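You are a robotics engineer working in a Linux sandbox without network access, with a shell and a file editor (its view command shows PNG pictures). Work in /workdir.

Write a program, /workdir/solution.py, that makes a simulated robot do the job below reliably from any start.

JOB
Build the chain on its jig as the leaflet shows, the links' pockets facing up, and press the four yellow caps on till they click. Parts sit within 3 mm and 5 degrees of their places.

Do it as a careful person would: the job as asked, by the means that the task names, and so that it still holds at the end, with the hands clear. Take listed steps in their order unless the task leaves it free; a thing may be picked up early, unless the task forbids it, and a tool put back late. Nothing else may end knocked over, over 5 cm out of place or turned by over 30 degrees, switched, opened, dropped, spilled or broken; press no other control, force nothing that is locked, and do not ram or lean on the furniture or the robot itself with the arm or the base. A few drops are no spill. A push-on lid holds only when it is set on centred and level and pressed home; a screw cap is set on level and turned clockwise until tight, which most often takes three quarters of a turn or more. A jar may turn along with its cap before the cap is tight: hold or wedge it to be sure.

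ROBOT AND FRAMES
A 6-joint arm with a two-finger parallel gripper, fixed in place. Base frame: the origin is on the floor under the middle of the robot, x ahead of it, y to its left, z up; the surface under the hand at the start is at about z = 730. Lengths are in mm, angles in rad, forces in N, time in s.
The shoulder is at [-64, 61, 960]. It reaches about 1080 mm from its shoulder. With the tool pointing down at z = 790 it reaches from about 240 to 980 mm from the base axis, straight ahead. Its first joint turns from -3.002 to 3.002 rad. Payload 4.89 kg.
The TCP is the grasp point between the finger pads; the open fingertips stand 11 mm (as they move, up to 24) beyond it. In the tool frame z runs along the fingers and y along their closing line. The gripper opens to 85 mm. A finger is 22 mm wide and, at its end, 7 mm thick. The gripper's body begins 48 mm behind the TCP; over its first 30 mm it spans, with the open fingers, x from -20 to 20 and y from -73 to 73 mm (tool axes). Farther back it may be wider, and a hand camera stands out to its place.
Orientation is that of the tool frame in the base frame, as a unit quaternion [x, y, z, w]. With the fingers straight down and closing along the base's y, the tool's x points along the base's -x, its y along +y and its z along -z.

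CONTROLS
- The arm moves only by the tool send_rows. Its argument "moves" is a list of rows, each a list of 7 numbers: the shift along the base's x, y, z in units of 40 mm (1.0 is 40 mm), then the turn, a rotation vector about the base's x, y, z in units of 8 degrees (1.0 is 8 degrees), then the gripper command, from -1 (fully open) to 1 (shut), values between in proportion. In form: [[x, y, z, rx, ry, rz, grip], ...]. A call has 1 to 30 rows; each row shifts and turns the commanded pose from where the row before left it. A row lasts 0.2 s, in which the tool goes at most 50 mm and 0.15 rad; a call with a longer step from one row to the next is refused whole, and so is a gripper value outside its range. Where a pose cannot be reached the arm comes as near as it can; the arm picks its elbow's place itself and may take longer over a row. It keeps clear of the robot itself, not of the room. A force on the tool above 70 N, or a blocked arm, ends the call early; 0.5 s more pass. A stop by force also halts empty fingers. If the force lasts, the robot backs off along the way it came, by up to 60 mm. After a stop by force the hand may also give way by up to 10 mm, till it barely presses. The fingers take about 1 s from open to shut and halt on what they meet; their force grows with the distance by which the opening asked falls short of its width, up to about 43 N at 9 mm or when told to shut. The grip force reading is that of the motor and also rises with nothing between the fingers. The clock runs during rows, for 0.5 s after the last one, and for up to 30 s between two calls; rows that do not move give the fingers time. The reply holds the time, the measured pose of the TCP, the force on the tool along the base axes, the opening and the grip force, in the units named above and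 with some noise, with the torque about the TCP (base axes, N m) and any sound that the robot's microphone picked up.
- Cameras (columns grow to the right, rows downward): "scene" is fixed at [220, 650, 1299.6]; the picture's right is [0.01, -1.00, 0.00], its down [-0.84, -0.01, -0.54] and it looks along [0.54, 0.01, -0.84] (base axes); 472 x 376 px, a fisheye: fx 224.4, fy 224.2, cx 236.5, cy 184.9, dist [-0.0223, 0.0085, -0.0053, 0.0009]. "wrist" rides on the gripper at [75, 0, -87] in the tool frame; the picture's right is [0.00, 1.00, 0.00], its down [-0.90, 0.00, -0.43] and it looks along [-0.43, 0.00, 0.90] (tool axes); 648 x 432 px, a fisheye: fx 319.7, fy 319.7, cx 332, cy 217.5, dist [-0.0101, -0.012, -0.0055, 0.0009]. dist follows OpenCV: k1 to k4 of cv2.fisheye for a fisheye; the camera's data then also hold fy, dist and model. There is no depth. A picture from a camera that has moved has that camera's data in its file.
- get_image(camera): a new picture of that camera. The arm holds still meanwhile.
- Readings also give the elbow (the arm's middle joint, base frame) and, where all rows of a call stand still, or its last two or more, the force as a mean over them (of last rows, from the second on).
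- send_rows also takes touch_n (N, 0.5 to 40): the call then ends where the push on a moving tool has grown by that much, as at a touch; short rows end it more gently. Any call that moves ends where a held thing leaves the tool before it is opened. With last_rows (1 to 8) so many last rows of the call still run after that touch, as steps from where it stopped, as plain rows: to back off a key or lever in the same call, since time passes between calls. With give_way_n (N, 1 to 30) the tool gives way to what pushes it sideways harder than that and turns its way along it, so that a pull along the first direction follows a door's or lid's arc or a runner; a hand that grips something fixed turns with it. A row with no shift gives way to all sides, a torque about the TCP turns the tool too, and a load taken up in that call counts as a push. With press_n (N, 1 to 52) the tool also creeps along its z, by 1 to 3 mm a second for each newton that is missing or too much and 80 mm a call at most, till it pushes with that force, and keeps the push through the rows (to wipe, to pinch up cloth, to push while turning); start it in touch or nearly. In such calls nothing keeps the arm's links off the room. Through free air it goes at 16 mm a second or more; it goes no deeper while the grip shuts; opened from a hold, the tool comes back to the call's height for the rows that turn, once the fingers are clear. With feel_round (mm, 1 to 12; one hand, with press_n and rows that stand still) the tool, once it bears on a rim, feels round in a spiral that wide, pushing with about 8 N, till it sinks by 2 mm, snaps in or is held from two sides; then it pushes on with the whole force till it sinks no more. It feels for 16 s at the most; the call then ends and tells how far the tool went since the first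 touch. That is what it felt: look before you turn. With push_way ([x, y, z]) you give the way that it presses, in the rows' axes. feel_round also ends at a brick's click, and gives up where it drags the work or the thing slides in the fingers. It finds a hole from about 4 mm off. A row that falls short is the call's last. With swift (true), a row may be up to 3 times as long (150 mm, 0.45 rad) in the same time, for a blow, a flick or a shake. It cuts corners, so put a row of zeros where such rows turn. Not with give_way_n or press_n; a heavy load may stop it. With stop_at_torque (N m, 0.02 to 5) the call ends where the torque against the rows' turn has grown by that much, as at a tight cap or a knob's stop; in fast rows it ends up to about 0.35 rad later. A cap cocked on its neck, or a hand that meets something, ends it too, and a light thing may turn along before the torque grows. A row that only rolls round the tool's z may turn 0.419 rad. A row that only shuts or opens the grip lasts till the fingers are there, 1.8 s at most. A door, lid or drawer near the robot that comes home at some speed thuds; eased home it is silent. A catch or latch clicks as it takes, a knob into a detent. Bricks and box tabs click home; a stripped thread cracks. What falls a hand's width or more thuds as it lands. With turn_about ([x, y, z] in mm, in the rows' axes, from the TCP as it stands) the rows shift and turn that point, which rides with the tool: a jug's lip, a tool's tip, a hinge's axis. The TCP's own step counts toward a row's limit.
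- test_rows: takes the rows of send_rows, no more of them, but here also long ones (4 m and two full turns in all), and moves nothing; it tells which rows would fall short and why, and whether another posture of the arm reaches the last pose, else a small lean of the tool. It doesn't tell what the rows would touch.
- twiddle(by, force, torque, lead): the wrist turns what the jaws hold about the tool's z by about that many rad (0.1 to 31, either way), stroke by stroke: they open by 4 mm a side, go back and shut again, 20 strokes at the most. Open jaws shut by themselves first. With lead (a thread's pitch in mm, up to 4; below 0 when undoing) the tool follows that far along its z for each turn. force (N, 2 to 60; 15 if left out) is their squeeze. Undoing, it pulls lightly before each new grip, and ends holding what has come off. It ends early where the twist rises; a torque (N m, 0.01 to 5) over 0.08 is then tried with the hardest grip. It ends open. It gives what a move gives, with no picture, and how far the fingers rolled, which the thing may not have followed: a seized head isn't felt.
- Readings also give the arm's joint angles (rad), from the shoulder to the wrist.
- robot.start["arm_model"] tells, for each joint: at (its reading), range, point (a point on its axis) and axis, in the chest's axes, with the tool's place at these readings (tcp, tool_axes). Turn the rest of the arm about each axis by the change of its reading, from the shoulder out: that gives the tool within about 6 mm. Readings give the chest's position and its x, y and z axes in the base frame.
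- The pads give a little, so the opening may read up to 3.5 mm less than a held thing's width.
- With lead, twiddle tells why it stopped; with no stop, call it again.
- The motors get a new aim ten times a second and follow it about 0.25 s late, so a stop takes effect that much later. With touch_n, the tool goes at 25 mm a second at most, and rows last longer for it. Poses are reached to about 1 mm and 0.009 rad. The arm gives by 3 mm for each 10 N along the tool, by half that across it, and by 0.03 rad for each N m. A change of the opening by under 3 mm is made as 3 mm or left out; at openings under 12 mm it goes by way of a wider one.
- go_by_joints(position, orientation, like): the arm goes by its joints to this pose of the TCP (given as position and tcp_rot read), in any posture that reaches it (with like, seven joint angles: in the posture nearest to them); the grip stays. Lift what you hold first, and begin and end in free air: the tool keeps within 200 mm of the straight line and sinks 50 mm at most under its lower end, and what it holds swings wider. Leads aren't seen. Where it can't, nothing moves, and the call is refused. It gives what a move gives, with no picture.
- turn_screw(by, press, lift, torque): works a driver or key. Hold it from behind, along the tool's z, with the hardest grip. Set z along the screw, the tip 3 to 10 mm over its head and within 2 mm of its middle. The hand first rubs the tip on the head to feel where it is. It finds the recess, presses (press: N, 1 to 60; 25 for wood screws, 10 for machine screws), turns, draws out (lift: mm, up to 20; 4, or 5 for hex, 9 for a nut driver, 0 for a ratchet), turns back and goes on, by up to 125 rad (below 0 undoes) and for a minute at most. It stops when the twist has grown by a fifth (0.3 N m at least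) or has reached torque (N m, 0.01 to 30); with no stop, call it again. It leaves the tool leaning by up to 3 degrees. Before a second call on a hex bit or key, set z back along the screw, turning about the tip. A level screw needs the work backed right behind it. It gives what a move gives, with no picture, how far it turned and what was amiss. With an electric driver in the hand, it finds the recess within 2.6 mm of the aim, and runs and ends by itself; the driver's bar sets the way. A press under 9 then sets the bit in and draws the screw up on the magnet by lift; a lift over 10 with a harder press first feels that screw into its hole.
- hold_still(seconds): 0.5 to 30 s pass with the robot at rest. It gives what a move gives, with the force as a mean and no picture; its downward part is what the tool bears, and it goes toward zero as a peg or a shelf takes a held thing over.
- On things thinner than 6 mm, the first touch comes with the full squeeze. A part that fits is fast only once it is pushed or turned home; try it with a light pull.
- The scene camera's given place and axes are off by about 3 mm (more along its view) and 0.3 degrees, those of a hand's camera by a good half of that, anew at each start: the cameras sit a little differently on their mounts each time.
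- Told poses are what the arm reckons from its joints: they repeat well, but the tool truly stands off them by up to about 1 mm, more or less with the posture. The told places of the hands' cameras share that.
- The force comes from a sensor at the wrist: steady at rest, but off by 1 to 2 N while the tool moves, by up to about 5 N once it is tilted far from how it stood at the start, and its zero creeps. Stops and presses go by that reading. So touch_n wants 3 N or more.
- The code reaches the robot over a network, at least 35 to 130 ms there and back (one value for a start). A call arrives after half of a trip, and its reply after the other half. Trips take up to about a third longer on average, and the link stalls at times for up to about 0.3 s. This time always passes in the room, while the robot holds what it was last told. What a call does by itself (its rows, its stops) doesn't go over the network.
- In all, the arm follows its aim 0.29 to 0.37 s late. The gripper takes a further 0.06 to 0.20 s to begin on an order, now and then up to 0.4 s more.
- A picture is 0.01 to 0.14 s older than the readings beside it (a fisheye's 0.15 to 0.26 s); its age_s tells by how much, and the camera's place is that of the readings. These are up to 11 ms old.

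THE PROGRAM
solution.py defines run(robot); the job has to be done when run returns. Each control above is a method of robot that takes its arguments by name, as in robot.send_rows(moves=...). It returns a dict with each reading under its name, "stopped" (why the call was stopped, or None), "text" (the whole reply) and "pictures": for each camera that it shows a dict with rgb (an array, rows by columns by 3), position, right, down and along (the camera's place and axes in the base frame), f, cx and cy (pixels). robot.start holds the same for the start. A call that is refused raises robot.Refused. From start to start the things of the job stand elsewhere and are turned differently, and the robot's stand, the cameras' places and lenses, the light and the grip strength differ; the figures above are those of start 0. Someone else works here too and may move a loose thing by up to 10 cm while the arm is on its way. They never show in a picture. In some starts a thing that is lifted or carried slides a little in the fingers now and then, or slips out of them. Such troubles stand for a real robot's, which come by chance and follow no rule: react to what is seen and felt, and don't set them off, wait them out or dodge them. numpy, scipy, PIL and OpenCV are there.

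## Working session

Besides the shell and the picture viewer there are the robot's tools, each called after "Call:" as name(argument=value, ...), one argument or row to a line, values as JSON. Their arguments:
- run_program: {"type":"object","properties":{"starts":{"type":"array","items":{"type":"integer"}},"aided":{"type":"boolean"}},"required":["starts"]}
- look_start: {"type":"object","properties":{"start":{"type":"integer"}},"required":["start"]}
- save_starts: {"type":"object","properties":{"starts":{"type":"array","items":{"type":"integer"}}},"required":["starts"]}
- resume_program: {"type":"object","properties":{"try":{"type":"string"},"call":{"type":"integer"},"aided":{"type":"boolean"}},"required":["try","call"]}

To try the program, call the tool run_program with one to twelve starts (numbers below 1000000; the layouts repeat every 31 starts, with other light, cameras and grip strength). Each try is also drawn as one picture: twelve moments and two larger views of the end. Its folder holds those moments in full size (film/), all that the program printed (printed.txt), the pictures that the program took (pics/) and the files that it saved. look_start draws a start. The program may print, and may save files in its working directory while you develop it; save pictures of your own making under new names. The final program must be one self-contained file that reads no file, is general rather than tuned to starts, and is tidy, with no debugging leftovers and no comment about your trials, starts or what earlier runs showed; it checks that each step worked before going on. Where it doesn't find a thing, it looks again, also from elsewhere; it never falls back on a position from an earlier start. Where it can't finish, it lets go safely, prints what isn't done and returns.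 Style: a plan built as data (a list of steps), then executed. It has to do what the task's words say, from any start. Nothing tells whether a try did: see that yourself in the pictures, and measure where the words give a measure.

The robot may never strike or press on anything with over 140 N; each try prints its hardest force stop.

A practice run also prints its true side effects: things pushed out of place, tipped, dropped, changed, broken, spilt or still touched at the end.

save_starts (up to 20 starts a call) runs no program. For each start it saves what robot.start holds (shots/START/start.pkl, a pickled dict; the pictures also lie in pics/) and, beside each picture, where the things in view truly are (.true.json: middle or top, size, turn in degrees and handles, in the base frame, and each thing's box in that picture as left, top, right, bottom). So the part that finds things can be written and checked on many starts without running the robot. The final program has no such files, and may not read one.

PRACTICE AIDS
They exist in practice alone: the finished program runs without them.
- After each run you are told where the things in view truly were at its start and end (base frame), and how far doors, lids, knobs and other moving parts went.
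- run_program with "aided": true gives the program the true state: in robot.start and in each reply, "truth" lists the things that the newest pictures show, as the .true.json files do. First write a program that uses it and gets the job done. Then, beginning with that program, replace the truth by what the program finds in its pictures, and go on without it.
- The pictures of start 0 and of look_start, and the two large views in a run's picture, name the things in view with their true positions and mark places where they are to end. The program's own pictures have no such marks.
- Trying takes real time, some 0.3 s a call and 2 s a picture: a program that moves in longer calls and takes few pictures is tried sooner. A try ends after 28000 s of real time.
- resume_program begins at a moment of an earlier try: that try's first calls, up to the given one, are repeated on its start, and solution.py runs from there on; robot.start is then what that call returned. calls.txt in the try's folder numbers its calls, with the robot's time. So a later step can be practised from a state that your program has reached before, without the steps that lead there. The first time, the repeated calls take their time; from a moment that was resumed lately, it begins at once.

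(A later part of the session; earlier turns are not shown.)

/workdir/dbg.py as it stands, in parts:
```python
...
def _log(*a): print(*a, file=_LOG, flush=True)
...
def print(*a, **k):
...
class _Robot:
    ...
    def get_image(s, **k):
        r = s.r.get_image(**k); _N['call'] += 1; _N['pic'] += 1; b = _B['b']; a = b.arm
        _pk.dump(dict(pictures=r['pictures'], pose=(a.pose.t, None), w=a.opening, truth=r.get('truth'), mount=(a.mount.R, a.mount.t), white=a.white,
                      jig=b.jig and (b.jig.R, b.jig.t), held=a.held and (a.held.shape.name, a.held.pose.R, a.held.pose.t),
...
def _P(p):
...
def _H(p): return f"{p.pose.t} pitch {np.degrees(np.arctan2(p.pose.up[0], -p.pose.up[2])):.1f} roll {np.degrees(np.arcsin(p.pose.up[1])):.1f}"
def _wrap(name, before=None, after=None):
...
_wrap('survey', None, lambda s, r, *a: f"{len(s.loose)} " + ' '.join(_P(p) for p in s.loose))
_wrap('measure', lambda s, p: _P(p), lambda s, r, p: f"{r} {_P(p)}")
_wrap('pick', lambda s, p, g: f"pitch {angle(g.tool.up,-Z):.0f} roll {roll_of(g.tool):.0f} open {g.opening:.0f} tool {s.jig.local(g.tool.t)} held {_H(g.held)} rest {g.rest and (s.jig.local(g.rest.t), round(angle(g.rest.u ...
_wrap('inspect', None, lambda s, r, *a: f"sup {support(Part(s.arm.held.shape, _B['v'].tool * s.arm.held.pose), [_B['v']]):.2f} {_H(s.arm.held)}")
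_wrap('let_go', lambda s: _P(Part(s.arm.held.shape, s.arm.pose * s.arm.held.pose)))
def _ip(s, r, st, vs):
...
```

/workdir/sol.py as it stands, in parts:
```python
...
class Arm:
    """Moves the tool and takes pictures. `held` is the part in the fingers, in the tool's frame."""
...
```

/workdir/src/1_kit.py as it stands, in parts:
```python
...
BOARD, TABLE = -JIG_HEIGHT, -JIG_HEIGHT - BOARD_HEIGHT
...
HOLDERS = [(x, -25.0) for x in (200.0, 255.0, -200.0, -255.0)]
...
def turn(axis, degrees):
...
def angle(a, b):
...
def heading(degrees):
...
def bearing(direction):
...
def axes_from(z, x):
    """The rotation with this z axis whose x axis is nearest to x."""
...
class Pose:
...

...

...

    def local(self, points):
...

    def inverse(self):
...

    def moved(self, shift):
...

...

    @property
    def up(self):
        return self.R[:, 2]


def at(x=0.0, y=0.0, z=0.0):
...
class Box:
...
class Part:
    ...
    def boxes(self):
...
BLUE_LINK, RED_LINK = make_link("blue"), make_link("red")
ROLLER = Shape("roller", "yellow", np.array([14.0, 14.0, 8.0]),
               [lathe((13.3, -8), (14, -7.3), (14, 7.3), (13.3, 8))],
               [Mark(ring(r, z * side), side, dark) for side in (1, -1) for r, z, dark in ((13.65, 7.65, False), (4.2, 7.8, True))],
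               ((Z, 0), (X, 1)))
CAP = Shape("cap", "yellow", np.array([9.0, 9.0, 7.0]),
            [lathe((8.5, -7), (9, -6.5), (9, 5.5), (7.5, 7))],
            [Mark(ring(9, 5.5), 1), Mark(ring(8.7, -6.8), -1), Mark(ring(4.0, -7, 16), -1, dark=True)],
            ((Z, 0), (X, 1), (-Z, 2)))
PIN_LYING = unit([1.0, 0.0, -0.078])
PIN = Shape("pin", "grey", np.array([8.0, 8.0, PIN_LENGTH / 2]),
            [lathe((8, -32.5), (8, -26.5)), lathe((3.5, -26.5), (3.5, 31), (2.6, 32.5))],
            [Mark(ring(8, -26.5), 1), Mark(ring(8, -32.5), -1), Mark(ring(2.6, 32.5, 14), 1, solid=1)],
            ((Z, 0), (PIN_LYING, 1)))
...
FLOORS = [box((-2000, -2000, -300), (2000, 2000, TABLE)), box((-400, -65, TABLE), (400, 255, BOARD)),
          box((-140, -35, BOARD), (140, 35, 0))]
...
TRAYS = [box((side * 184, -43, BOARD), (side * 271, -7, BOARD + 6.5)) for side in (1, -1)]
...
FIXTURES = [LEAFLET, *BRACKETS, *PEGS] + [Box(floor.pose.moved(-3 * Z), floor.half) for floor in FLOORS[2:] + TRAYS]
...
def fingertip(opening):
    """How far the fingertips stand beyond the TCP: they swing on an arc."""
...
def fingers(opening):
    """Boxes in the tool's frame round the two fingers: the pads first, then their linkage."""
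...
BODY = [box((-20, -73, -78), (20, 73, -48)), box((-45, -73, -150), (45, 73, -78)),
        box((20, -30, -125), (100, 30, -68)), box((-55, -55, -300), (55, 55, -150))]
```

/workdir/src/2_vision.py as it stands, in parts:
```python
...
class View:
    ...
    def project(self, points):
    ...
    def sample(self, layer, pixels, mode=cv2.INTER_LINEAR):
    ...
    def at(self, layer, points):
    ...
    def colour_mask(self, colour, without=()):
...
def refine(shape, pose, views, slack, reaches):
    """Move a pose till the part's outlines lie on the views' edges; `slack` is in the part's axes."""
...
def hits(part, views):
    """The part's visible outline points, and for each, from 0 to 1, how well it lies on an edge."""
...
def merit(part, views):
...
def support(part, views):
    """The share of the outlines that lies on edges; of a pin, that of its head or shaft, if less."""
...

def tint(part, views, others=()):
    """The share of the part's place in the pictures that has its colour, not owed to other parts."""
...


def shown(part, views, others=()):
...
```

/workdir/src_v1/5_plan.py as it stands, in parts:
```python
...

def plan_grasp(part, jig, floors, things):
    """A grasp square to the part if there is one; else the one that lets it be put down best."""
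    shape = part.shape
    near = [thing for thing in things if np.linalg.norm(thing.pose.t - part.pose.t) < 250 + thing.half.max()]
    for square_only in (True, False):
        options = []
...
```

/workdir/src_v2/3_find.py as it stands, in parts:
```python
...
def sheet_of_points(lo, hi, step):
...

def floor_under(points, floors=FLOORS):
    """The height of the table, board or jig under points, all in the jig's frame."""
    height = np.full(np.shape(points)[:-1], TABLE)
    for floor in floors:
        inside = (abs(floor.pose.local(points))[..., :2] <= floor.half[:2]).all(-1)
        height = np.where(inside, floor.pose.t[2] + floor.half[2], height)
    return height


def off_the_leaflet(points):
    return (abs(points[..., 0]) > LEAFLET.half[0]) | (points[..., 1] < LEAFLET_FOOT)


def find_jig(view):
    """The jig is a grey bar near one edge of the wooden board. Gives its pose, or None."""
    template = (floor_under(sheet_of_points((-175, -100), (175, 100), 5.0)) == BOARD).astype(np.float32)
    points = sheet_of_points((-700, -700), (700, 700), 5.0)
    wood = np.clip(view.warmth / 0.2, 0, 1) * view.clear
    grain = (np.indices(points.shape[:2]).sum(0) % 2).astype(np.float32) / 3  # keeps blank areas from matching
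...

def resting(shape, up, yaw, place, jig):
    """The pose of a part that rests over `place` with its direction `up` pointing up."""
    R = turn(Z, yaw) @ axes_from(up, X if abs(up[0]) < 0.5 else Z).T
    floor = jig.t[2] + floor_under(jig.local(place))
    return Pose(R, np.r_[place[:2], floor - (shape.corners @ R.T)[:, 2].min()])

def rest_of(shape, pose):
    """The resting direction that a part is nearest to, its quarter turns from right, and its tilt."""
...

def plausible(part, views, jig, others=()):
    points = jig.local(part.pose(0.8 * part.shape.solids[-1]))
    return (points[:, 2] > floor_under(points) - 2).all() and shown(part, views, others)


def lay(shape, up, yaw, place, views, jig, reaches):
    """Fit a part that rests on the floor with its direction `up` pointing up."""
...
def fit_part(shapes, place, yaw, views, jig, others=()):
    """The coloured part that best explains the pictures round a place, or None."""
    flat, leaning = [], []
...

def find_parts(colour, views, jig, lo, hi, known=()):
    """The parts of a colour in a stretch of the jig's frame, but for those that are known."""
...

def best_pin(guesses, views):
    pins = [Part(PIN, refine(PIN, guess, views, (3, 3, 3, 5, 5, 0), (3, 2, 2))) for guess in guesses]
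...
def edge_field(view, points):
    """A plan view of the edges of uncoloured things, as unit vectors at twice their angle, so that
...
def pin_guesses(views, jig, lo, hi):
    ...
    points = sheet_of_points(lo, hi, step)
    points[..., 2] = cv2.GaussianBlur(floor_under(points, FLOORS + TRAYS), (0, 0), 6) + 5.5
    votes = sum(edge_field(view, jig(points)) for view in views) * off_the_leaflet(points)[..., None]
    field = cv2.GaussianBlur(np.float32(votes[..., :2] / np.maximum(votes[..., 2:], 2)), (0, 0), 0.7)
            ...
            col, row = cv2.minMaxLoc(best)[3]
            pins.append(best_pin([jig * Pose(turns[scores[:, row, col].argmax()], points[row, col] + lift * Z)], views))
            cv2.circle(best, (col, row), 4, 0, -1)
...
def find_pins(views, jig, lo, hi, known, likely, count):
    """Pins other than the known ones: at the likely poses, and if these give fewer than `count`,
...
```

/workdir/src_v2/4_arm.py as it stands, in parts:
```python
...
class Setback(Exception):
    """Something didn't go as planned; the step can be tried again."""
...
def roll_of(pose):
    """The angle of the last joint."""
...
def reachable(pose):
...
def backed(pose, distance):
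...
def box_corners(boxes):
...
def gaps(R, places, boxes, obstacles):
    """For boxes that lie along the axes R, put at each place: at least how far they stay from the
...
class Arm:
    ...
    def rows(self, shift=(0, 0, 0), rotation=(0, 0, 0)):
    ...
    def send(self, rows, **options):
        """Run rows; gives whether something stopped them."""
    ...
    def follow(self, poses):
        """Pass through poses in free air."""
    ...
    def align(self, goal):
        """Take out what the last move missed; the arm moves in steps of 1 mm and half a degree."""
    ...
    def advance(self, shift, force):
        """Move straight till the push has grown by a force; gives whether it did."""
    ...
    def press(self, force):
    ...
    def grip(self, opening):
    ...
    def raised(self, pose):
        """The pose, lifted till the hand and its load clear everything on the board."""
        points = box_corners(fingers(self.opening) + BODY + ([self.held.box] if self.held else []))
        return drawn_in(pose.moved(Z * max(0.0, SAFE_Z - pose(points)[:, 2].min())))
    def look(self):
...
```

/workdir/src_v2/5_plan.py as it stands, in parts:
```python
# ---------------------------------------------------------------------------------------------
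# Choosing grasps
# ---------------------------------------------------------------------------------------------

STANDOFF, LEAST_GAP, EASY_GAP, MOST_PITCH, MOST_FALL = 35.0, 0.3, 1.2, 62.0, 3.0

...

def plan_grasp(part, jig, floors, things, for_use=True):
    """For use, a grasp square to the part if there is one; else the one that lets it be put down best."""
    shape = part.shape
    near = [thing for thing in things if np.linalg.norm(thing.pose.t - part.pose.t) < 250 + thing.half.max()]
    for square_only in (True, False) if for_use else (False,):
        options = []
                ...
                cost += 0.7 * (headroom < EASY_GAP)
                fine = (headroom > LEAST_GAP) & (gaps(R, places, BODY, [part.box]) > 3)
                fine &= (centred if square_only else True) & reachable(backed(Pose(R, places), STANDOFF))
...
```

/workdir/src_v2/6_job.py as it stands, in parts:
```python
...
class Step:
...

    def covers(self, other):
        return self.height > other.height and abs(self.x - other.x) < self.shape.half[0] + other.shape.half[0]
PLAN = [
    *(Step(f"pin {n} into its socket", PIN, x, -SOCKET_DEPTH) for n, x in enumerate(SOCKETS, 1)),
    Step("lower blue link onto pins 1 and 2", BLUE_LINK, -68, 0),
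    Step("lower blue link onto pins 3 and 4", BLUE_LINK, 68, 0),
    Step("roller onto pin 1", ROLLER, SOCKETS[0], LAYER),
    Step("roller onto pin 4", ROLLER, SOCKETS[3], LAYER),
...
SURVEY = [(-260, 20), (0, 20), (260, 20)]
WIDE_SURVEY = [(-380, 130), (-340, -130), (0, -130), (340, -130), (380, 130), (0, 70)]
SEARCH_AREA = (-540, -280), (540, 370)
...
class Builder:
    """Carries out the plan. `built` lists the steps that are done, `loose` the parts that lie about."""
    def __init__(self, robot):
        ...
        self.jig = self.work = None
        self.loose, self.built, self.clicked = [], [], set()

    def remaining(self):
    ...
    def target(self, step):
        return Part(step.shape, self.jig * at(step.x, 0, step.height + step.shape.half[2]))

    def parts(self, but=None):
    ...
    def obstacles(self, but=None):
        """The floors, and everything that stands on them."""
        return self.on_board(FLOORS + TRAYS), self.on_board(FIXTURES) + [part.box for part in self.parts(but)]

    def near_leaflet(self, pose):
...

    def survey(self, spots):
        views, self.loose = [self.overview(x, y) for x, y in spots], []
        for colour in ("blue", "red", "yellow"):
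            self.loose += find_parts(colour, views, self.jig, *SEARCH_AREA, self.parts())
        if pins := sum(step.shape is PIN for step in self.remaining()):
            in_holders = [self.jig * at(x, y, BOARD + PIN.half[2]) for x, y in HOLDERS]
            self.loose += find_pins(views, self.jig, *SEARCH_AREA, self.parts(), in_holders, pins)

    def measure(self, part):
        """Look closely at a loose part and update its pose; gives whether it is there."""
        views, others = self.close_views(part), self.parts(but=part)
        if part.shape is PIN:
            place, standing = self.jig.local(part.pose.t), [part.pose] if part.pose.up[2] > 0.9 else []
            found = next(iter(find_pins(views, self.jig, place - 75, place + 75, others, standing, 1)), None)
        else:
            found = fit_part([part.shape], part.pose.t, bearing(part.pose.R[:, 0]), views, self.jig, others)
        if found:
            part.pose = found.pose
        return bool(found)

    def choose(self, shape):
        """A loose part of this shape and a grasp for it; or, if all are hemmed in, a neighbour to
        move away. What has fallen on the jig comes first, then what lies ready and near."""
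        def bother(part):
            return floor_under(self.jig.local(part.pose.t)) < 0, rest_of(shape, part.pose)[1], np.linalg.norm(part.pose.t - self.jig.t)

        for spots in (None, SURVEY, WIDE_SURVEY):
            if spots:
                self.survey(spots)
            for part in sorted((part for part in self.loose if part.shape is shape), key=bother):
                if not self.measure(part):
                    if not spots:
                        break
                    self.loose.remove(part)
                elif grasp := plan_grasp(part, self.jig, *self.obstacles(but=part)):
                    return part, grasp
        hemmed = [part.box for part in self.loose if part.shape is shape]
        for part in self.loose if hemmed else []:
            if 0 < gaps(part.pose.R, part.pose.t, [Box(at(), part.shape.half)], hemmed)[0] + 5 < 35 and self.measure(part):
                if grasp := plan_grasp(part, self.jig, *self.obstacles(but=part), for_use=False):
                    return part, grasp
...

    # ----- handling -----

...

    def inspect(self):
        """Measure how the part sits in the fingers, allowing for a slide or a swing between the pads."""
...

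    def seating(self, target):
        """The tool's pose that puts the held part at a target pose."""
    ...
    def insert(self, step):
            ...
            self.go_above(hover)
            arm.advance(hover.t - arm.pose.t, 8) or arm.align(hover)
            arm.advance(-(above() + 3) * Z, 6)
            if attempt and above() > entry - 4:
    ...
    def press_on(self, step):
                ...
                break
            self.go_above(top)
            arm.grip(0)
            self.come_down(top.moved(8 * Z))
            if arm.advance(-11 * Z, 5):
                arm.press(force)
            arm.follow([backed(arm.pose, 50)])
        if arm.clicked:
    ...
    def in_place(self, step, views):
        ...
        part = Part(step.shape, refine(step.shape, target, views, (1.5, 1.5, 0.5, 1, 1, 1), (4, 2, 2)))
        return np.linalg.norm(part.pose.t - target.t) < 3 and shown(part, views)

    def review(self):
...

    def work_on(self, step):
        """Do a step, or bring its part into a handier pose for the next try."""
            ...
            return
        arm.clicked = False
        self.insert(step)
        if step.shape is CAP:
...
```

```bash
cd /workdir && python3 - <<'EOF'
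def sub(f,a,b,n=1):
    s=open(f).read(); assert s.count(a)>=1,(f,a); open(f,'w').write(s.replace(a,b) if n==0 else s.replace(a,b,n))
f='src/3_find.py'
sub(f,'''def floor_under(points, floors=FLOORS):
    """The height of the table, board or jig under points, all in the jig's frame."""
    height = np.full(np.shape(points)[:-1], TABLE)
    for floor in floors:
        inside = (abs(floor.pose.local(points))[..., :2] <= floor.half[:2]).all(-1)
        height = np.where(inside, floor.pose.t[2] + floor.half[2], height)
    return height
''','''def floor_under(points, floors=FLOORS):
    """The height of the topmost floor under points, all in the jig's frame."""
    height = np.full(np.shape(points)[:-1], TABLE)
    for floor in floors:
        inside = (abs(floor.pose.local(points))[..., :2] <= floor.half[:2]).all(-1)
        height = np.maximum(height, np.where(inside, floor.pose.t[2] + floor.half[2], TABLE))
    return height


@dataclass
class Ground:
    """What loose parts can lie on: the jig's pose, and floors in its frame."""
    jig: Pose
    floors: list

    def under(self, points):
        return self.jig.t[2] + floor_under(self.jig.local(points), self.floors)
''')
sub(f,'''def resting(shape, up, yaw, place, jig):
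    """The pose of a part that rests over `place` with its direction `up` pointing up."""
    R = turn(Z, yaw) @ axes_from(up, X if abs(up[0]) < 0.5 else Z).T
    floor = jig.t[2] + floor_under(jig.local(place))
    return''','''def resting(shape, up, yaw, place, ground):
    """The pose of a part that rests over `place`, on its middle or both ends, with `up` pointing up."""
    R = turn(Z, yaw) @ axes_from(up, X if abs(up[0]) < 0.5 else Z).T
    floor = max(ground.under(place), ground.under(place + np.outer((-0.7, 0.7), shape.half[0] * R[:, 0])).min())
    return''')
sub(f,'''def plausible(part, views, jig, others=()):
    points = jig.local(part.pose(0.8 * part.shape.solids[-1]))
    return (points[:, 2] > floor_under(points) - 2).all() and shown(part, views, others)
''','''def plausible(part, views, ground, others=()):
    points = part.pose(0.8 * part.shape.solids[-1])
    return (points[:, 2] > ground.under(points) - 2).all() and shown(part, views, others)
''')
s=open(f).read()
a=s.index('def lay('); head,tail=s[:a],s[a:]
tail=tail.replace('views, jig','views, ground').replace('place, jig','place, ground')
a=tail.index('def find_parts('); b=tail.index('def best_pin(')
tail=tail[:a]+'''def find_parts(colour, views, ground, lo, hi, known=()):
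    """The parts of a colour in a stretch of the jig's frame, but for those that are known. In a plan
    view of the colour, a link shows as a bar; other parts, and a link on end, show as a spot."""
    step, shapes = 2.0, [shape for shape in (BLUE_LINK, RED_LINK, ROLLER, CAP) if shape.colour == colour]
    points = sheet_of_points(lo, hi, step)
    points[..., 2] = cv2.GaussianBlur(floor_under(points, ground.floors), (0, 0), 3) + 8
    searched, points = off_the_leaflet(points), ground.jig(points)
    pixels = [view.project(points) for view in views]
    voters = np.maximum(sum(view.sample(view.clear, p, cv2.INTER_NEAREST) for view, p in zip(views, pixels)), 1)
    patch = sheet_of_points((-60, -60), (60, 60), step) @ ground.jig.R.T
    bars = {yaw: np.exp(-((patch @ turn(Z, yaw) / shapes[0].half) ** 4).sum(-1)) for yaw in range(0, 180, 10)}
    spot = {0: np.exp(-0.5 * (patch ** 2).sum(-1) / 6.0 ** 2)}
    found = []
    for kernels, least in [(spot, 0.1)] if shapes[0].round else [(bars, 0.1), (spot, 0.6)]:
        untried = searched.copy()
        for _ in range(12):
            others = [part for part in [*known, *found] if part.shape.colour == colour]
            votes = sum(view.sample(view.colour_mask(colour, others), p, cv2.INTER_NEAREST) for view, p in zip(views, pixels))
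            votes = np.float32(untried * (votes / voters) ** 2)
            peaks = {yaw: cv2.minMaxLoc(cv2.filter2D(votes, -1, k / k.sum(), borderType=cv2.BORDER_CONSTANT))[1::2] for yaw, k in kernels.items()}
            yaw = max(peaks, key=peaks.get)
            strength, (col, row) = peaks[yaw]
            if strength < least:
                break
            untried &= np.linalg.norm(points - points[row, col], axis=-1) > 1.3 * shapes[0].half[1]
            part = fit_part(shapes, points[row, col], yaw, views, ground, others)
            found += [part] if part else []
    return found


'''+tail[b:]
tail=tail.replace("floor_under(points, FLOORS + TRAYS)","floor_under(points, ground.floors + TRAYS)").replace("edge_field(view, jig(points))","edge_field(view, ground.jig(points))").replace("best_pin([jig * Pose(","best_pin([ground.jig * Pose(")
open(f,'w').write(head+tail)

sub('src/2_vision.py','''def tint(part''','''def agreement(part, view):
    """Like support, but without the sides of a pin's shaft, which look the same wherever it has slid."""
    points, found = hits(part, [view])
    shaft = (part.shape is PIN) & (np.hypot(points[:, 0], points[:, 1]) < 5) & (points[:, 2] < 31)
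    return found[~shaft].sum() / max((~shaft).sum(), 15)


def tint(part''')
sub('src/4_arm.py',"([self.held.box] if self.held else [])","(self.held.boxes if self.held else [])")
f='src/5_plan.py'
sub(f,"[part.box]) > 3","part.boxes) > 3")
sub(f,'''def plan_grasp(part, jig, floors, things, for_use=True):
    """For use, a grasp square to the part if there is one; else the one that lets it be put down best."""''','''def plan_grasp(part, jig, floors, things):
    """A grasp square to the part if there is one; else the one that lets it be put down best."""''')
sub(f,"in (True, False) if for_use else (False,):","in (True, False):")
sub(f,"# Choosing grasps","# Choosing how to take hold of a part")
s=open(f).read()+'''

def plan_drag(part, floors, things):
    """For a part that the fingers can't get round: the tool's pose with the shut fingertips on top of
    it, and the shift that gives it the most room. None if it can't be dragged."""
    body, hand = part.boxes[-1], fingers(0) + BODY
    top = body.pose.t + Z * (body.half / np.maximum(abs(body.pose.R[2]), 1e-6)).min()
    walls = [thing for thing in floors + things if box_corners([thing])[:, 2].max() > box_corners([body])[:, 2].min() + 3]
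    options = []
    for way in heading(np.arange(0, 360, 15)):
        path = np.linspace(0, DRAG, 6)[:, None] * way
        room = gaps(part.pose.R, part.pose.t + path, Part(part.shape, at()).boxes, walls)
        if room.min() < min(room[0], 1) - 0.5 or room[-1] < room[0] + 3:
            continue
        for ahead, yaw in product((0, 4, 8), range(0, 360, 30)):
            tool = Pose(axes_from(-Z, heading(bearing(way) + yaw)), top + ahead * way + fingertip(0) * Z)
            gap = gaps(tool.R, tool.t + path, hand, walls).min()
            if gap > 1.5 and reachable(backed(tool, STANDOFF)) and reachable(tool.moved(path[-1])):
                options.append((min(room[-1], DRAG) + min(gap, 6) - 0.5 * ahead - abs(roll_of(tool)) / 90, tool, path[-1]))
    return max(options, key=lambda option: option[0])[1:] if options else None
'''
s=s.replace("STANDOFF, LEAST_GAP, EASY_GAP, MOST_PITCH, MOST_FALL = 35.0, 0.3, 1.2, 62.0, 3.0","STANDOFF, DRAG = 35.0, 30.0\nLEAST_GAP, EASY_GAP, MOST_PITCH, MOST_FALL = 0.3, 1.2, 62.0, 3.0")
open(f,'w').write(s)

f='src/6_job.py'
sub(f,'''    def covers(self, other):''','''    @property
    def pose(self):
        return at(self.x, 0, self.height + self.shape.half[2])

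    def covers(self, other):''')
sub(f,"self.jig * at(step.x, 0, step.height + step.shape.half[2]))","self.jig * step.pose)")
sub(f,"self.on_board(FIXTURES) + [part.box for part in self.parts(but)]\n",'''self.on_board(FIXTURES) + [piece for part in self.parts(but) for piece in part.boxes]

    def ground(self):
        return Ground(self.jig, FLOORS + [Box(step.pose, step.shape.half) for step in self.built if step.shape is not PIN])
''')
s=open(f).read()
a=s.index('    def survey('); b=s.index('    # ----- handling')
s=s[:a]+'''    def survey(self, spots):
        """List the loose parts anew. No two surveys are made from quite the same places."""
        self.surveys += 1
        dx, dy, _ = 25 * heading(137 * self.surveys)
        views, self.loose = [self.overview(x + dx, y + dy) for x, y in spots], []
        for colour in ("blue", "red", "yellow"):
            self.loose += find_parts(colour, views, self.ground(), *SEARCH_AREA, self.parts())
        if sockets := [self.target(step).pose for step in self.remaining() if step.shape is PIN]:
            holders = [self.jig * at(x, y, BOARD + PIN.half[2]) for x, y in HOLDERS]
            self.loose += find_pins(views, self.ground(), *SEARCH_AREA, self.parts(), holders + sockets, len(sockets))

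    def measure(self, part):
        """Look closely where a loose part should be, and list what is there in its stead. Gives the
        part as it lies now, or None."""
        views, place = self.close_views(part), self.jig.local(part.pose.t)
        self.loose.remove(part)
        search = views, self.ground(), place - 75, place + 75, self.parts()
        if part.shape is PIN:
            found = find_pins(*search, [part.pose] if part.pose.up[2] > 0.9 else [], 1)[:1]
        else:
            found = find_parts(part.shape.colour, *search)
        self.loose += found
        alike = [other for other in found if other.shape is part.shape]
        return min(alike, key=lambda other: np.linalg.norm(other.pose.t - part.pose.t), default=None)

    def on_jig(self, part):
        return (floor_under(self.jig.local(part.pose(part.shape.corners))) == 0).any()

    def sightings(self, shape):
        """The loose parts of a shape, each freshly measured: what has fallen on the jig first, then
        what lies ready and near. When these run out or one has gone, the table is surveyed again."""
        def bother(part):
            return not self.on_jig(part), rest_of(shape, part.pose)[1], np.linalg.norm(part.pose.t - self.jig.t)

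        for spots in (None, SURVEY, WIDE_SURVEY):
            if spots:
                self.survey(spots)
            listed = sorted((part for part in self.loose if part.shape is shape), key=bother)
            for part in listed:
                if found := self.measure(part):
                    yield found, part is listed[-1] or self.on_jig(found)
                elif not spots:
                    break

'''+s[b:]
s=s.replace("self.loose, self.built, self.clicked = [], [], set()","self.loose, self.built, self.clicked, self.surveys = [], [], set(), 0")
a=s.index('    def inspect('); b=s.index('    def seating(')
s=s[:a]+'''    def drag(self, part, tool, shift):
        arm = self.arm
        if self.touch(tool):
            arm.send(arm.rows(shift / 10) * 10 + arm.rows(), press_n=6)
            part.pose = part.pose.moved(0.7 * shift)
        arm.follow([backed(arm.pose, STANDOFF)])

    def touch(self, tool):
        """Set the shut fingertips on something; gives whether they met it."""
        self.go_above(tool)
        self.arm.grip(0)
        self.come_down(backed(tool, 12))
        return self.arm.advance(-15 * Z, 4)

    def inspect(self):
        """Measure how the part sits in the fingers. It may have slid or swung between the pads, but
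        the picture has to show that clearly."""
        arm, shape, was = self.arm, self.arm.held.shape, self.arm.held.pose
        view = arm.look()

        def credit(part):
            now = view.tool.inverse() * part.pose
            return agreement(part, view) - min(abs(now.t - was.t) @ (0.07, 0, 0.012) + 0.03 * angle(now.up, was.up), 0.25)

        starts = [at(x, 0, z) * was * Pose(turn(Y, pitch), np.zeros(3)) for x, z, pitch in product((0, -6, 6), (0, 5, 10), (0, -10, 10))]
        fits = [refine(shape, view.tool * was, [view], (1.0, 0.6, 0.6, 0.3, 0.5, 0.5), (4, 2, 2))]
        fits += [refine(shape, view.tool * at(z=z) * was, [view], (0.5, 0.6, 3, 0.3, 1, 0.5), (6, 4, 2, 2)) for z in range(0, 16, 3)]
        fits += [refine(shape, view.tool * start, [view], (2, 0.6, 3, 0.3, 5, 0.5), (6, 4, 2, 2)) for start in starts]
        best = max((Part(shape, pose) for pose in fits), key=credit)
        if not shown(best, [view]):
            raise Setback(f"the {shape.name} can't be made out in the fingers")
        arm.held = Part(shape, view.tool.inverse() * best.pose)
        if angle(arm.held.pose.up, -Z) > 15:
            raise Setback(f"the {shape.name} has swung in the fingers")

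'''+s[b:]
s=s.replace('''            arm.advance(hover.t - arm.pose.t, 8) or arm.align(hover)
''','''            if not arm.advance(hover.t - arm.pose.t, 8):
                arm.align(hover)
''')
s=s.replace('''            self.go_above(top)
            arm.grip(0)
            self.come_down(top.moved(8 * Z))
            if arm.advance(-11 * Z, 5):
                arm.press(force)
''','''            if self.touch(top):
                arm.press(force)
''')
s=s.replace('''        return np.linalg.norm(part.pose.t - target.t) < 3 and shown(part, views)
''','''        upturned = Part(step.shape, part.pose * Pose(turn(X, 180), np.zeros(3)))
        pocket_up = step.shape.round or merit(part, views) > merit(upturned, views)
        return np.linalg.norm(part.pose.t - target.t) < 3 and shown(part, views) and pocket_up
''')
a=s.index('    def work_on('); b=s.index('        arm.clicked = False\n')
s=s[:a]+'''    def fetch(self, shape):
        """Pick up a part so that it can go onto the jig, or else bring one into a handier place."""
        for part, last_resort in self.sightings(shape):
            floors, things = self.obstacles(but=part)
            if grasp := plan_grasp(part, self.jig, floors, things):
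                self.pick(part, grasp)
                return self.put_down(grasp.rest) if grasp.rest else None
            if last_resort and (move := plan_drag(part, floors, things)):
                return self.drag(part, *move)
        raise Setback(f"no {shape.name} can be seen and reached")

    def work_on(self, step):
        """Do a step, or make its part ready for the next try."""
        arm = self.arm
        self.fetch(step.shape)
        if not arm.held:
            return self.free_the_hand()
'''+s[b:]
open(f,'w').write(s)
EOF
sed -n '/def work_on/,/def build/p' src/6_job.py
```

```text
    def work_on(self, step):
        """Do a step, or make its part ready for the next try."""
        arm = self.arm
        self.fetch(step.shape)
        if not arm.held:
            return self.free_the_hand()
        arm.clicked = False
        self.insert(step)
        if step.shape is CAP:
            self.press_on(step)
        else:
            self.let_go()
        self.built.append(step)
        self.free_the_hand()
        self.review()

    def build(self):
```

```bash
cd /workdir && python3 - <<'EOF'
def sub(f,a,b,n=1):
    s=open(f).read(); assert s.count(a)>=1,(f,a); open(f,'w').write(s.replace(a,b) if n==0 else s.replace(a,b,n))
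f='src/6_job.py'
sub(f,'''    def on_jig(self, part):
        return (floor_under(self.jig.local(part.pose(part.shape.corners))) == 0).any()

''','')
sub(f,'''            return not self.on_jig(part), rest_of''','''            off_the_jig = (floor_under(self.jig.local(part.pose(shape.corners))) < 0).all()
            return off_the_jig, rest_of''')
sub(f,'''            listed = sorted((part for part in self.loose if part.shape is shape), key=bother)
            for part in listed:
                if found := self.measure(part):
                    yield found, part is listed[-1] or self.on_jig(found)
''','''            for part in sorted((part for part in self.loose if part.shape is shape), key=bother):
                if found := self.measure(part):
                    yield found
''')
s=open(f).read()
a=s.index('    def fetch('); b=s.index('    def build(')
s=s[:a]+'''    def fetch(self, shape):
        """Pick up a part so that it can go onto the jig, or else bring one into a handier place."""
        for part in self.sightings(shape):
            floors, things = self.obstacles(but=part)
            if grasp := plan_grasp(part, self.jig, floors, things):
                self.pick(part, grasp)
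                if grasp.rest:
                    self.put_down(grasp.rest)
                return
            if move := plan_drag(part, floors, things):
                self.drag(part, *move)
                return
        raise Setback(f"no {shape.name} can be seen and reached")

    def work_on(self, step):
        """Do a step, or make its part ready for the next try."""
        self.fetch(step.shape)
        if self.arm.held:
            self.arm.clicked = False
            self.insert(step)
            self.let_go() if step.shape is not CAP else self.press_on(step)
            self.built.append(step)
        self.free_the_hand()
        if step in self.built:
            self.review()

'''+s[b:]
s=s.replace('''            self.let_go() if step.shape is not CAP else self.press_on(step)
''','''            if step.shape is CAP:
                self.press_on(step)
            else:
                self.let_go()
''')
open(f,'w').write(s)
sub('dbg.py','''lambda s, r, p: f"{r} {_P(p)}")''','''lambda s, r, p: f"{bool(r)} {_P(r or p)}")''')
sub('dbg.py','''_wrap('let_go\'''','''_wrap('drag', lambda s, p, t, d: f"{_P(p)} tool {s.jig.local(t.t)} by {d @ s.jig.R}")
_wrap('let_go\'''')
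sub('dbg.py',"""{_H(s.arm.held)}")
_wrap('drag'""","""{_H(s.arm.held)} {_T(s)}")
def _T(s):
    T = [t for t in _B.get('truth') or [] if np.linalg.norm(np.array(t['centre']) - s.arm.pose.t) < 50]
    return ' '.join(f"TRUE {s.arm.pose.local(t['centre'])} T{t['tilt']}" for t in T)
_wrap('drag'""")
sub('dbg.py',"b = _B['b']; a = b.arm\n","b = _B['b']; a = b.arm; _B['truth'] = r.get('truth')\n")
EOF
./build.sh dbg.py; cat > tmp.py <<'EOF'
from tv import *
import time
np.set_printoptions(precision=1,suppress=True,linewidth=200)
r='013_start24'
for ns,c in (((97,98),(-279,100)),((105,106),(-279,100)),((93,94),(383,202)),((101,102),(-300,100))):
    vs=[LD(r,n) for n in ns]; J=vs[0].jig; c=np.array(c); t0=time.time()
    P=find_parts('blue',vs,Ground(J,FLOORS),c-75,c+75,vs[0].built)
    print(ns,[(J.local(p.pose.t),round(angle(p.pose.up,Z)),round(support(p,vs),2)) for p in P],time.time()-t0)
v=LD(r,110); J=v.jig
from t_plan import world
fl,fx=world(J)
p=min(v.loose,key=lambda p:np.linalg.norm(J.local(p.pose.t)-(-68,56,-16)))
th=fx+[b for o in v.loose+v.built if o is not p for b in o.boxes]
t0=time.time(); t,d=plan_drag(p,fl,th); print(J.local(t.t),d@J.R,roll_of(t),time.time()-t0)
for sh,up,yaw,xy in ((PIN,PIN_LYING,-45,(20,44)),(ROLLER,X,45,(20,44)),(ROLLER,Z,45,(20,50)),(CAP,X,45,(20,43)),(CAP,X,-45,(20,45)),(BLUE_LINK,Z,-45,(20,-52)),(BLUE_LINK,Z,-45,(200,-82)),(BLUE_LINK,Z,-45,(100,235)),(CAP,Z,0,(20,26)),(PIN,PIN_LYING,-45,(20,26)),(CAP,Z,0,(165,-25))):
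    p=Part(sh,resting(sh,up,yaw,J((*xy,0)),Ground(J,FLOORS))); th=fx+[b for o in v.built for b in o.boxes]
    g=plan_grasp(p,J,fl,th); m=plan_drag(p,fl,th)
    print(sh.name,J.local(p.pose.t),'grasp',g and (g.held.pose.t,round(angle(g.tool.up,-Z))),'drag',m and (J.local(m[0].t),m[1]@J.R))
EOF
python3 tmp.py
```

```text
(97, 98) [] 4.7159669399261475
(105, 106) [] 4.763746738433838
(93, 94) [(array([370.6, 195.5, -16. ]), 0, np.float64(0.86))] 0.5913546085357666
(101, 102) [(array([-300. ,  100.8,  -16. ]), 180, np.float64(0.82))] 0.6786530017852783
[-67.7  55.8  15.7] [21.2 21.2  0. ] -10.432276556519154 0.214064359664917
pin [ 20.   44.  -18.1] grasp None drag (array([23. , 52. ,  8.9]), array([-0., 30.,  0.]))
roller [ 20.  44. -10.] grasp (array([ 8. , -0. , 17.5]), 0) drag (array([20. , 44. , 27.7]), array([-0., 30.,  0.]))
roller [ 20.  50. -16.] grasp (array([ 4. ,  0. , 17.5]), 0) drag (array([20. , 54. , 15.7]), array([-0., 30.,  0.]))
cap [ 20.  43. -15.] grasp (array([ 8. , -0. , 18.9]), 0) drag (array([20. , 51. , 17.7]), array([-0., 30.,  0.]))
cap [ 20.  45. -15.] grasp None drag (array([20. , 53. , 17.7]), array([-0., 30.,  0.]))
blue link [ 20. -52. -16.] grasp None drag (array([ 20. , -52. ,  15.7]), array([  0., -30.,  -0.]))
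blue link [200. -82. -28.] grasp None drag (array([200. , -82. ,   3.7]), array([  0., -30.,  -0.]))
blue link [100. 235. -16.] grasp (array([ 0. ,  0. , 20.2]), 10) drag (array([100. , 235. ,  15.7]), array([-15., -26.,  -0.]))
cap [20. 26.  7.] grasp (array([ 8. , -0. , 18.9]), 0) drag (array([20. , 34. , 37.7]), array([-0., 30.,  0.]))
pin [20.  26.   5.9] grasp None drag (array([23. , 34. , 32.9]), array([-0., 30.,  0.]))
cap [165. -25. -17.] grasp (array([ 0. ,  0. , 18.9]), 0) drag (array([165. , -25. ,  13.7]), array([  0., -30.,  -0.]))
```

```bash
cd /workdir && python3 - <<'EOF'
def sub(f,a,b,n=1):
    s=open(f).read(); assert s.count(a)>=1,(f,a); open(f,'w').write(s.replace(a,b) if n==0 else s.replace(a,b,n))
f='src/3_find.py'
s=open(f).read()
a=s.index('def find_parts('); b=s.index('def best_pin(')
s=s[:a]+'''def find_parts(colour, views, ground, lo, hi, known=()):
    """The parts of a colour in a stretch of the jig's frame, but for those that are known."""
    step, shapes = 2.0, [shape for shape in (BLUE_LINK, RED_LINK, ROLLER, CAP) if shape.colour == colour]
    points = sheet_of_points(lo, hi, step)
    points[..., 2] = cv2.GaussianBlur(floor_under(points, ground.floors), (0, 0), 3) + 8
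    untried, points = off_the_leaflet(points), ground.jig(points)
    pixels = [view.project(points) for view in views]
    voters = np.maximum(sum(view.sample(view.clear, p, cv2.INTER_NEAREST) for view, p in zip(views, pixels)), 1)
    patch = sheet_of_points((-60, -60), (60, 60), step) @ ground.jig.R.T
    if shapes[0].round:
        kernels = {0: np.exp(-0.5 * (patch ** 2).sum(-1) / 6.0 ** 2)}
    else:
        kernels = {yaw: np.exp(-((patch @ turn(Z, yaw) / shapes[0].half) ** 4).sum(-1)) for yaw in range(0, 180, 10)}
    found = []
    for _ in range(12):
        others = [part for part in [*known, *found] if part.shape.colour == colour]
        votes = sum(view.sample(view.colour_mask(colour, others), p, cv2.INTER_NEAREST) for view, p in zip(views, pixels))
        votes = np.float32(untried * (votes / voters) ** 2)
        peaks = {yaw: cv2.minMaxLoc(cv2.filter2D(votes, -1, k / k.sum(), borderType=cv2.BORDER_CONSTANT))[1::2] for yaw, k in kernels.items()}
        yaw = max(peaks, key=peaks.get)
        strength, (col, row) = peaks[yaw]
        if strength < 0.1:
            break
        untried &= np.linalg.norm(points - points[row, col], axis=-1) > 1.3 * shapes[0].half[1]
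        if part := fit_part(shapes, points[row, col], yaw, views, ground, others):
            found.append(part)
    return found


'''+s[b:]
open(f,'w').write(s)
f='src/6_job.py'
sub(f,'''        search = views, self.ground(), place - 75, place + 75, self.parts()
        if part.shape is PIN:
            found = find_pins(*search, [part.pose] if part.pose.up[2] > 0.9 else [], 1)[:1]
        else:
            found = find_parts(part.shape.colour, *search)
''','''        ground, others = self.ground(), self.parts()
        if part.shape is PIN:
            found = find_pins(views, ground, place - 75, place + 75, others, [part.pose] if part.pose.up[2] > 0.9 else [], 1)[:1]
        elif not (found := find_parts(part.shape.colour, views, ground, place - 75, place + 75, others)):
            fit = fit_part([part.shape], part.pose.t, bearing(part.pose.R[:, 0]), views, ground, others)
            found = [fit] if fit else []
''')
f='src/5_plan.py'
sub(f,"product((0, 4, 8), range(0, 360, 30))","product((-4, 0, 4, 8), range(0, 360, 30))")
sub(f,"min(gap, 6) - 0.5 * ahead","min(gap, 4) - 0.7 * ahead")
EOF
cat > x_inject.py <<'EOF'


# ---- fault injection (development only) ----
import os as _os
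_log('cwd', _os.getcwd())
_F = {'rng': None, 'left': 0}
_follow = Arm.follow
def _fl(s, poses):
    b = _B['b']
    if _F['rng'] is None:
        _F['rng'] = rng = np.random.default_rng(int(s.robot.start['pictures']['wrist']['rgb'].sum()) % 100000)
        _F['steps'] = list(rng.choice(15, 5, replace=False)); _log('drops at', _F['steps'])
    rng = _F['rng']
    if s.held and b.remaining() and (k := PLAN.index(b.remaining()[0])) in _F['steps']:
        p, q = b.jig.local(s.pose.t), b.jig.local(poses[-1].t)
        if abs(p[1]) > 60 and abs(q[1]) < 5 and abs(q[0]) < 120 and p[2] > 80:
            _F['steps'].remove(k)
            mid = s.pose.moved((poses[-1].t - s.pose.t) * rng.uniform(0.15, 1.0)); _follow(s, [mid])
            _log('  DROP', _P(Part(s.held.shape, s.pose * s.held.pose)))
            s.held = None; s.grip(s.opening + 20); s.grip(0)
            raise Setback('injected drop')
    _follow(s, poses)
Arm.follow = _fl
_seat = Builder.seating
def _st(s, target):
    k = PLAN.index(s.remaining()[0]); pose = _seat(s, target)
    if k % 4 == int(s.arm.white[0] * 1e4) % 4: return pose.moved(2.8 * heading(100 * k + s.arm.white[1] * 1e5))
    return pose
Builder.seating = _st
_press = Arm.press
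def _pr(s, force): _press(s, 6 if s.held and len(_B['b'].remaining()) == 2 else force)
Arm.press = _pr
EOF
./build.sh dbg.py x_inject.py
```

```text
(no output)
```

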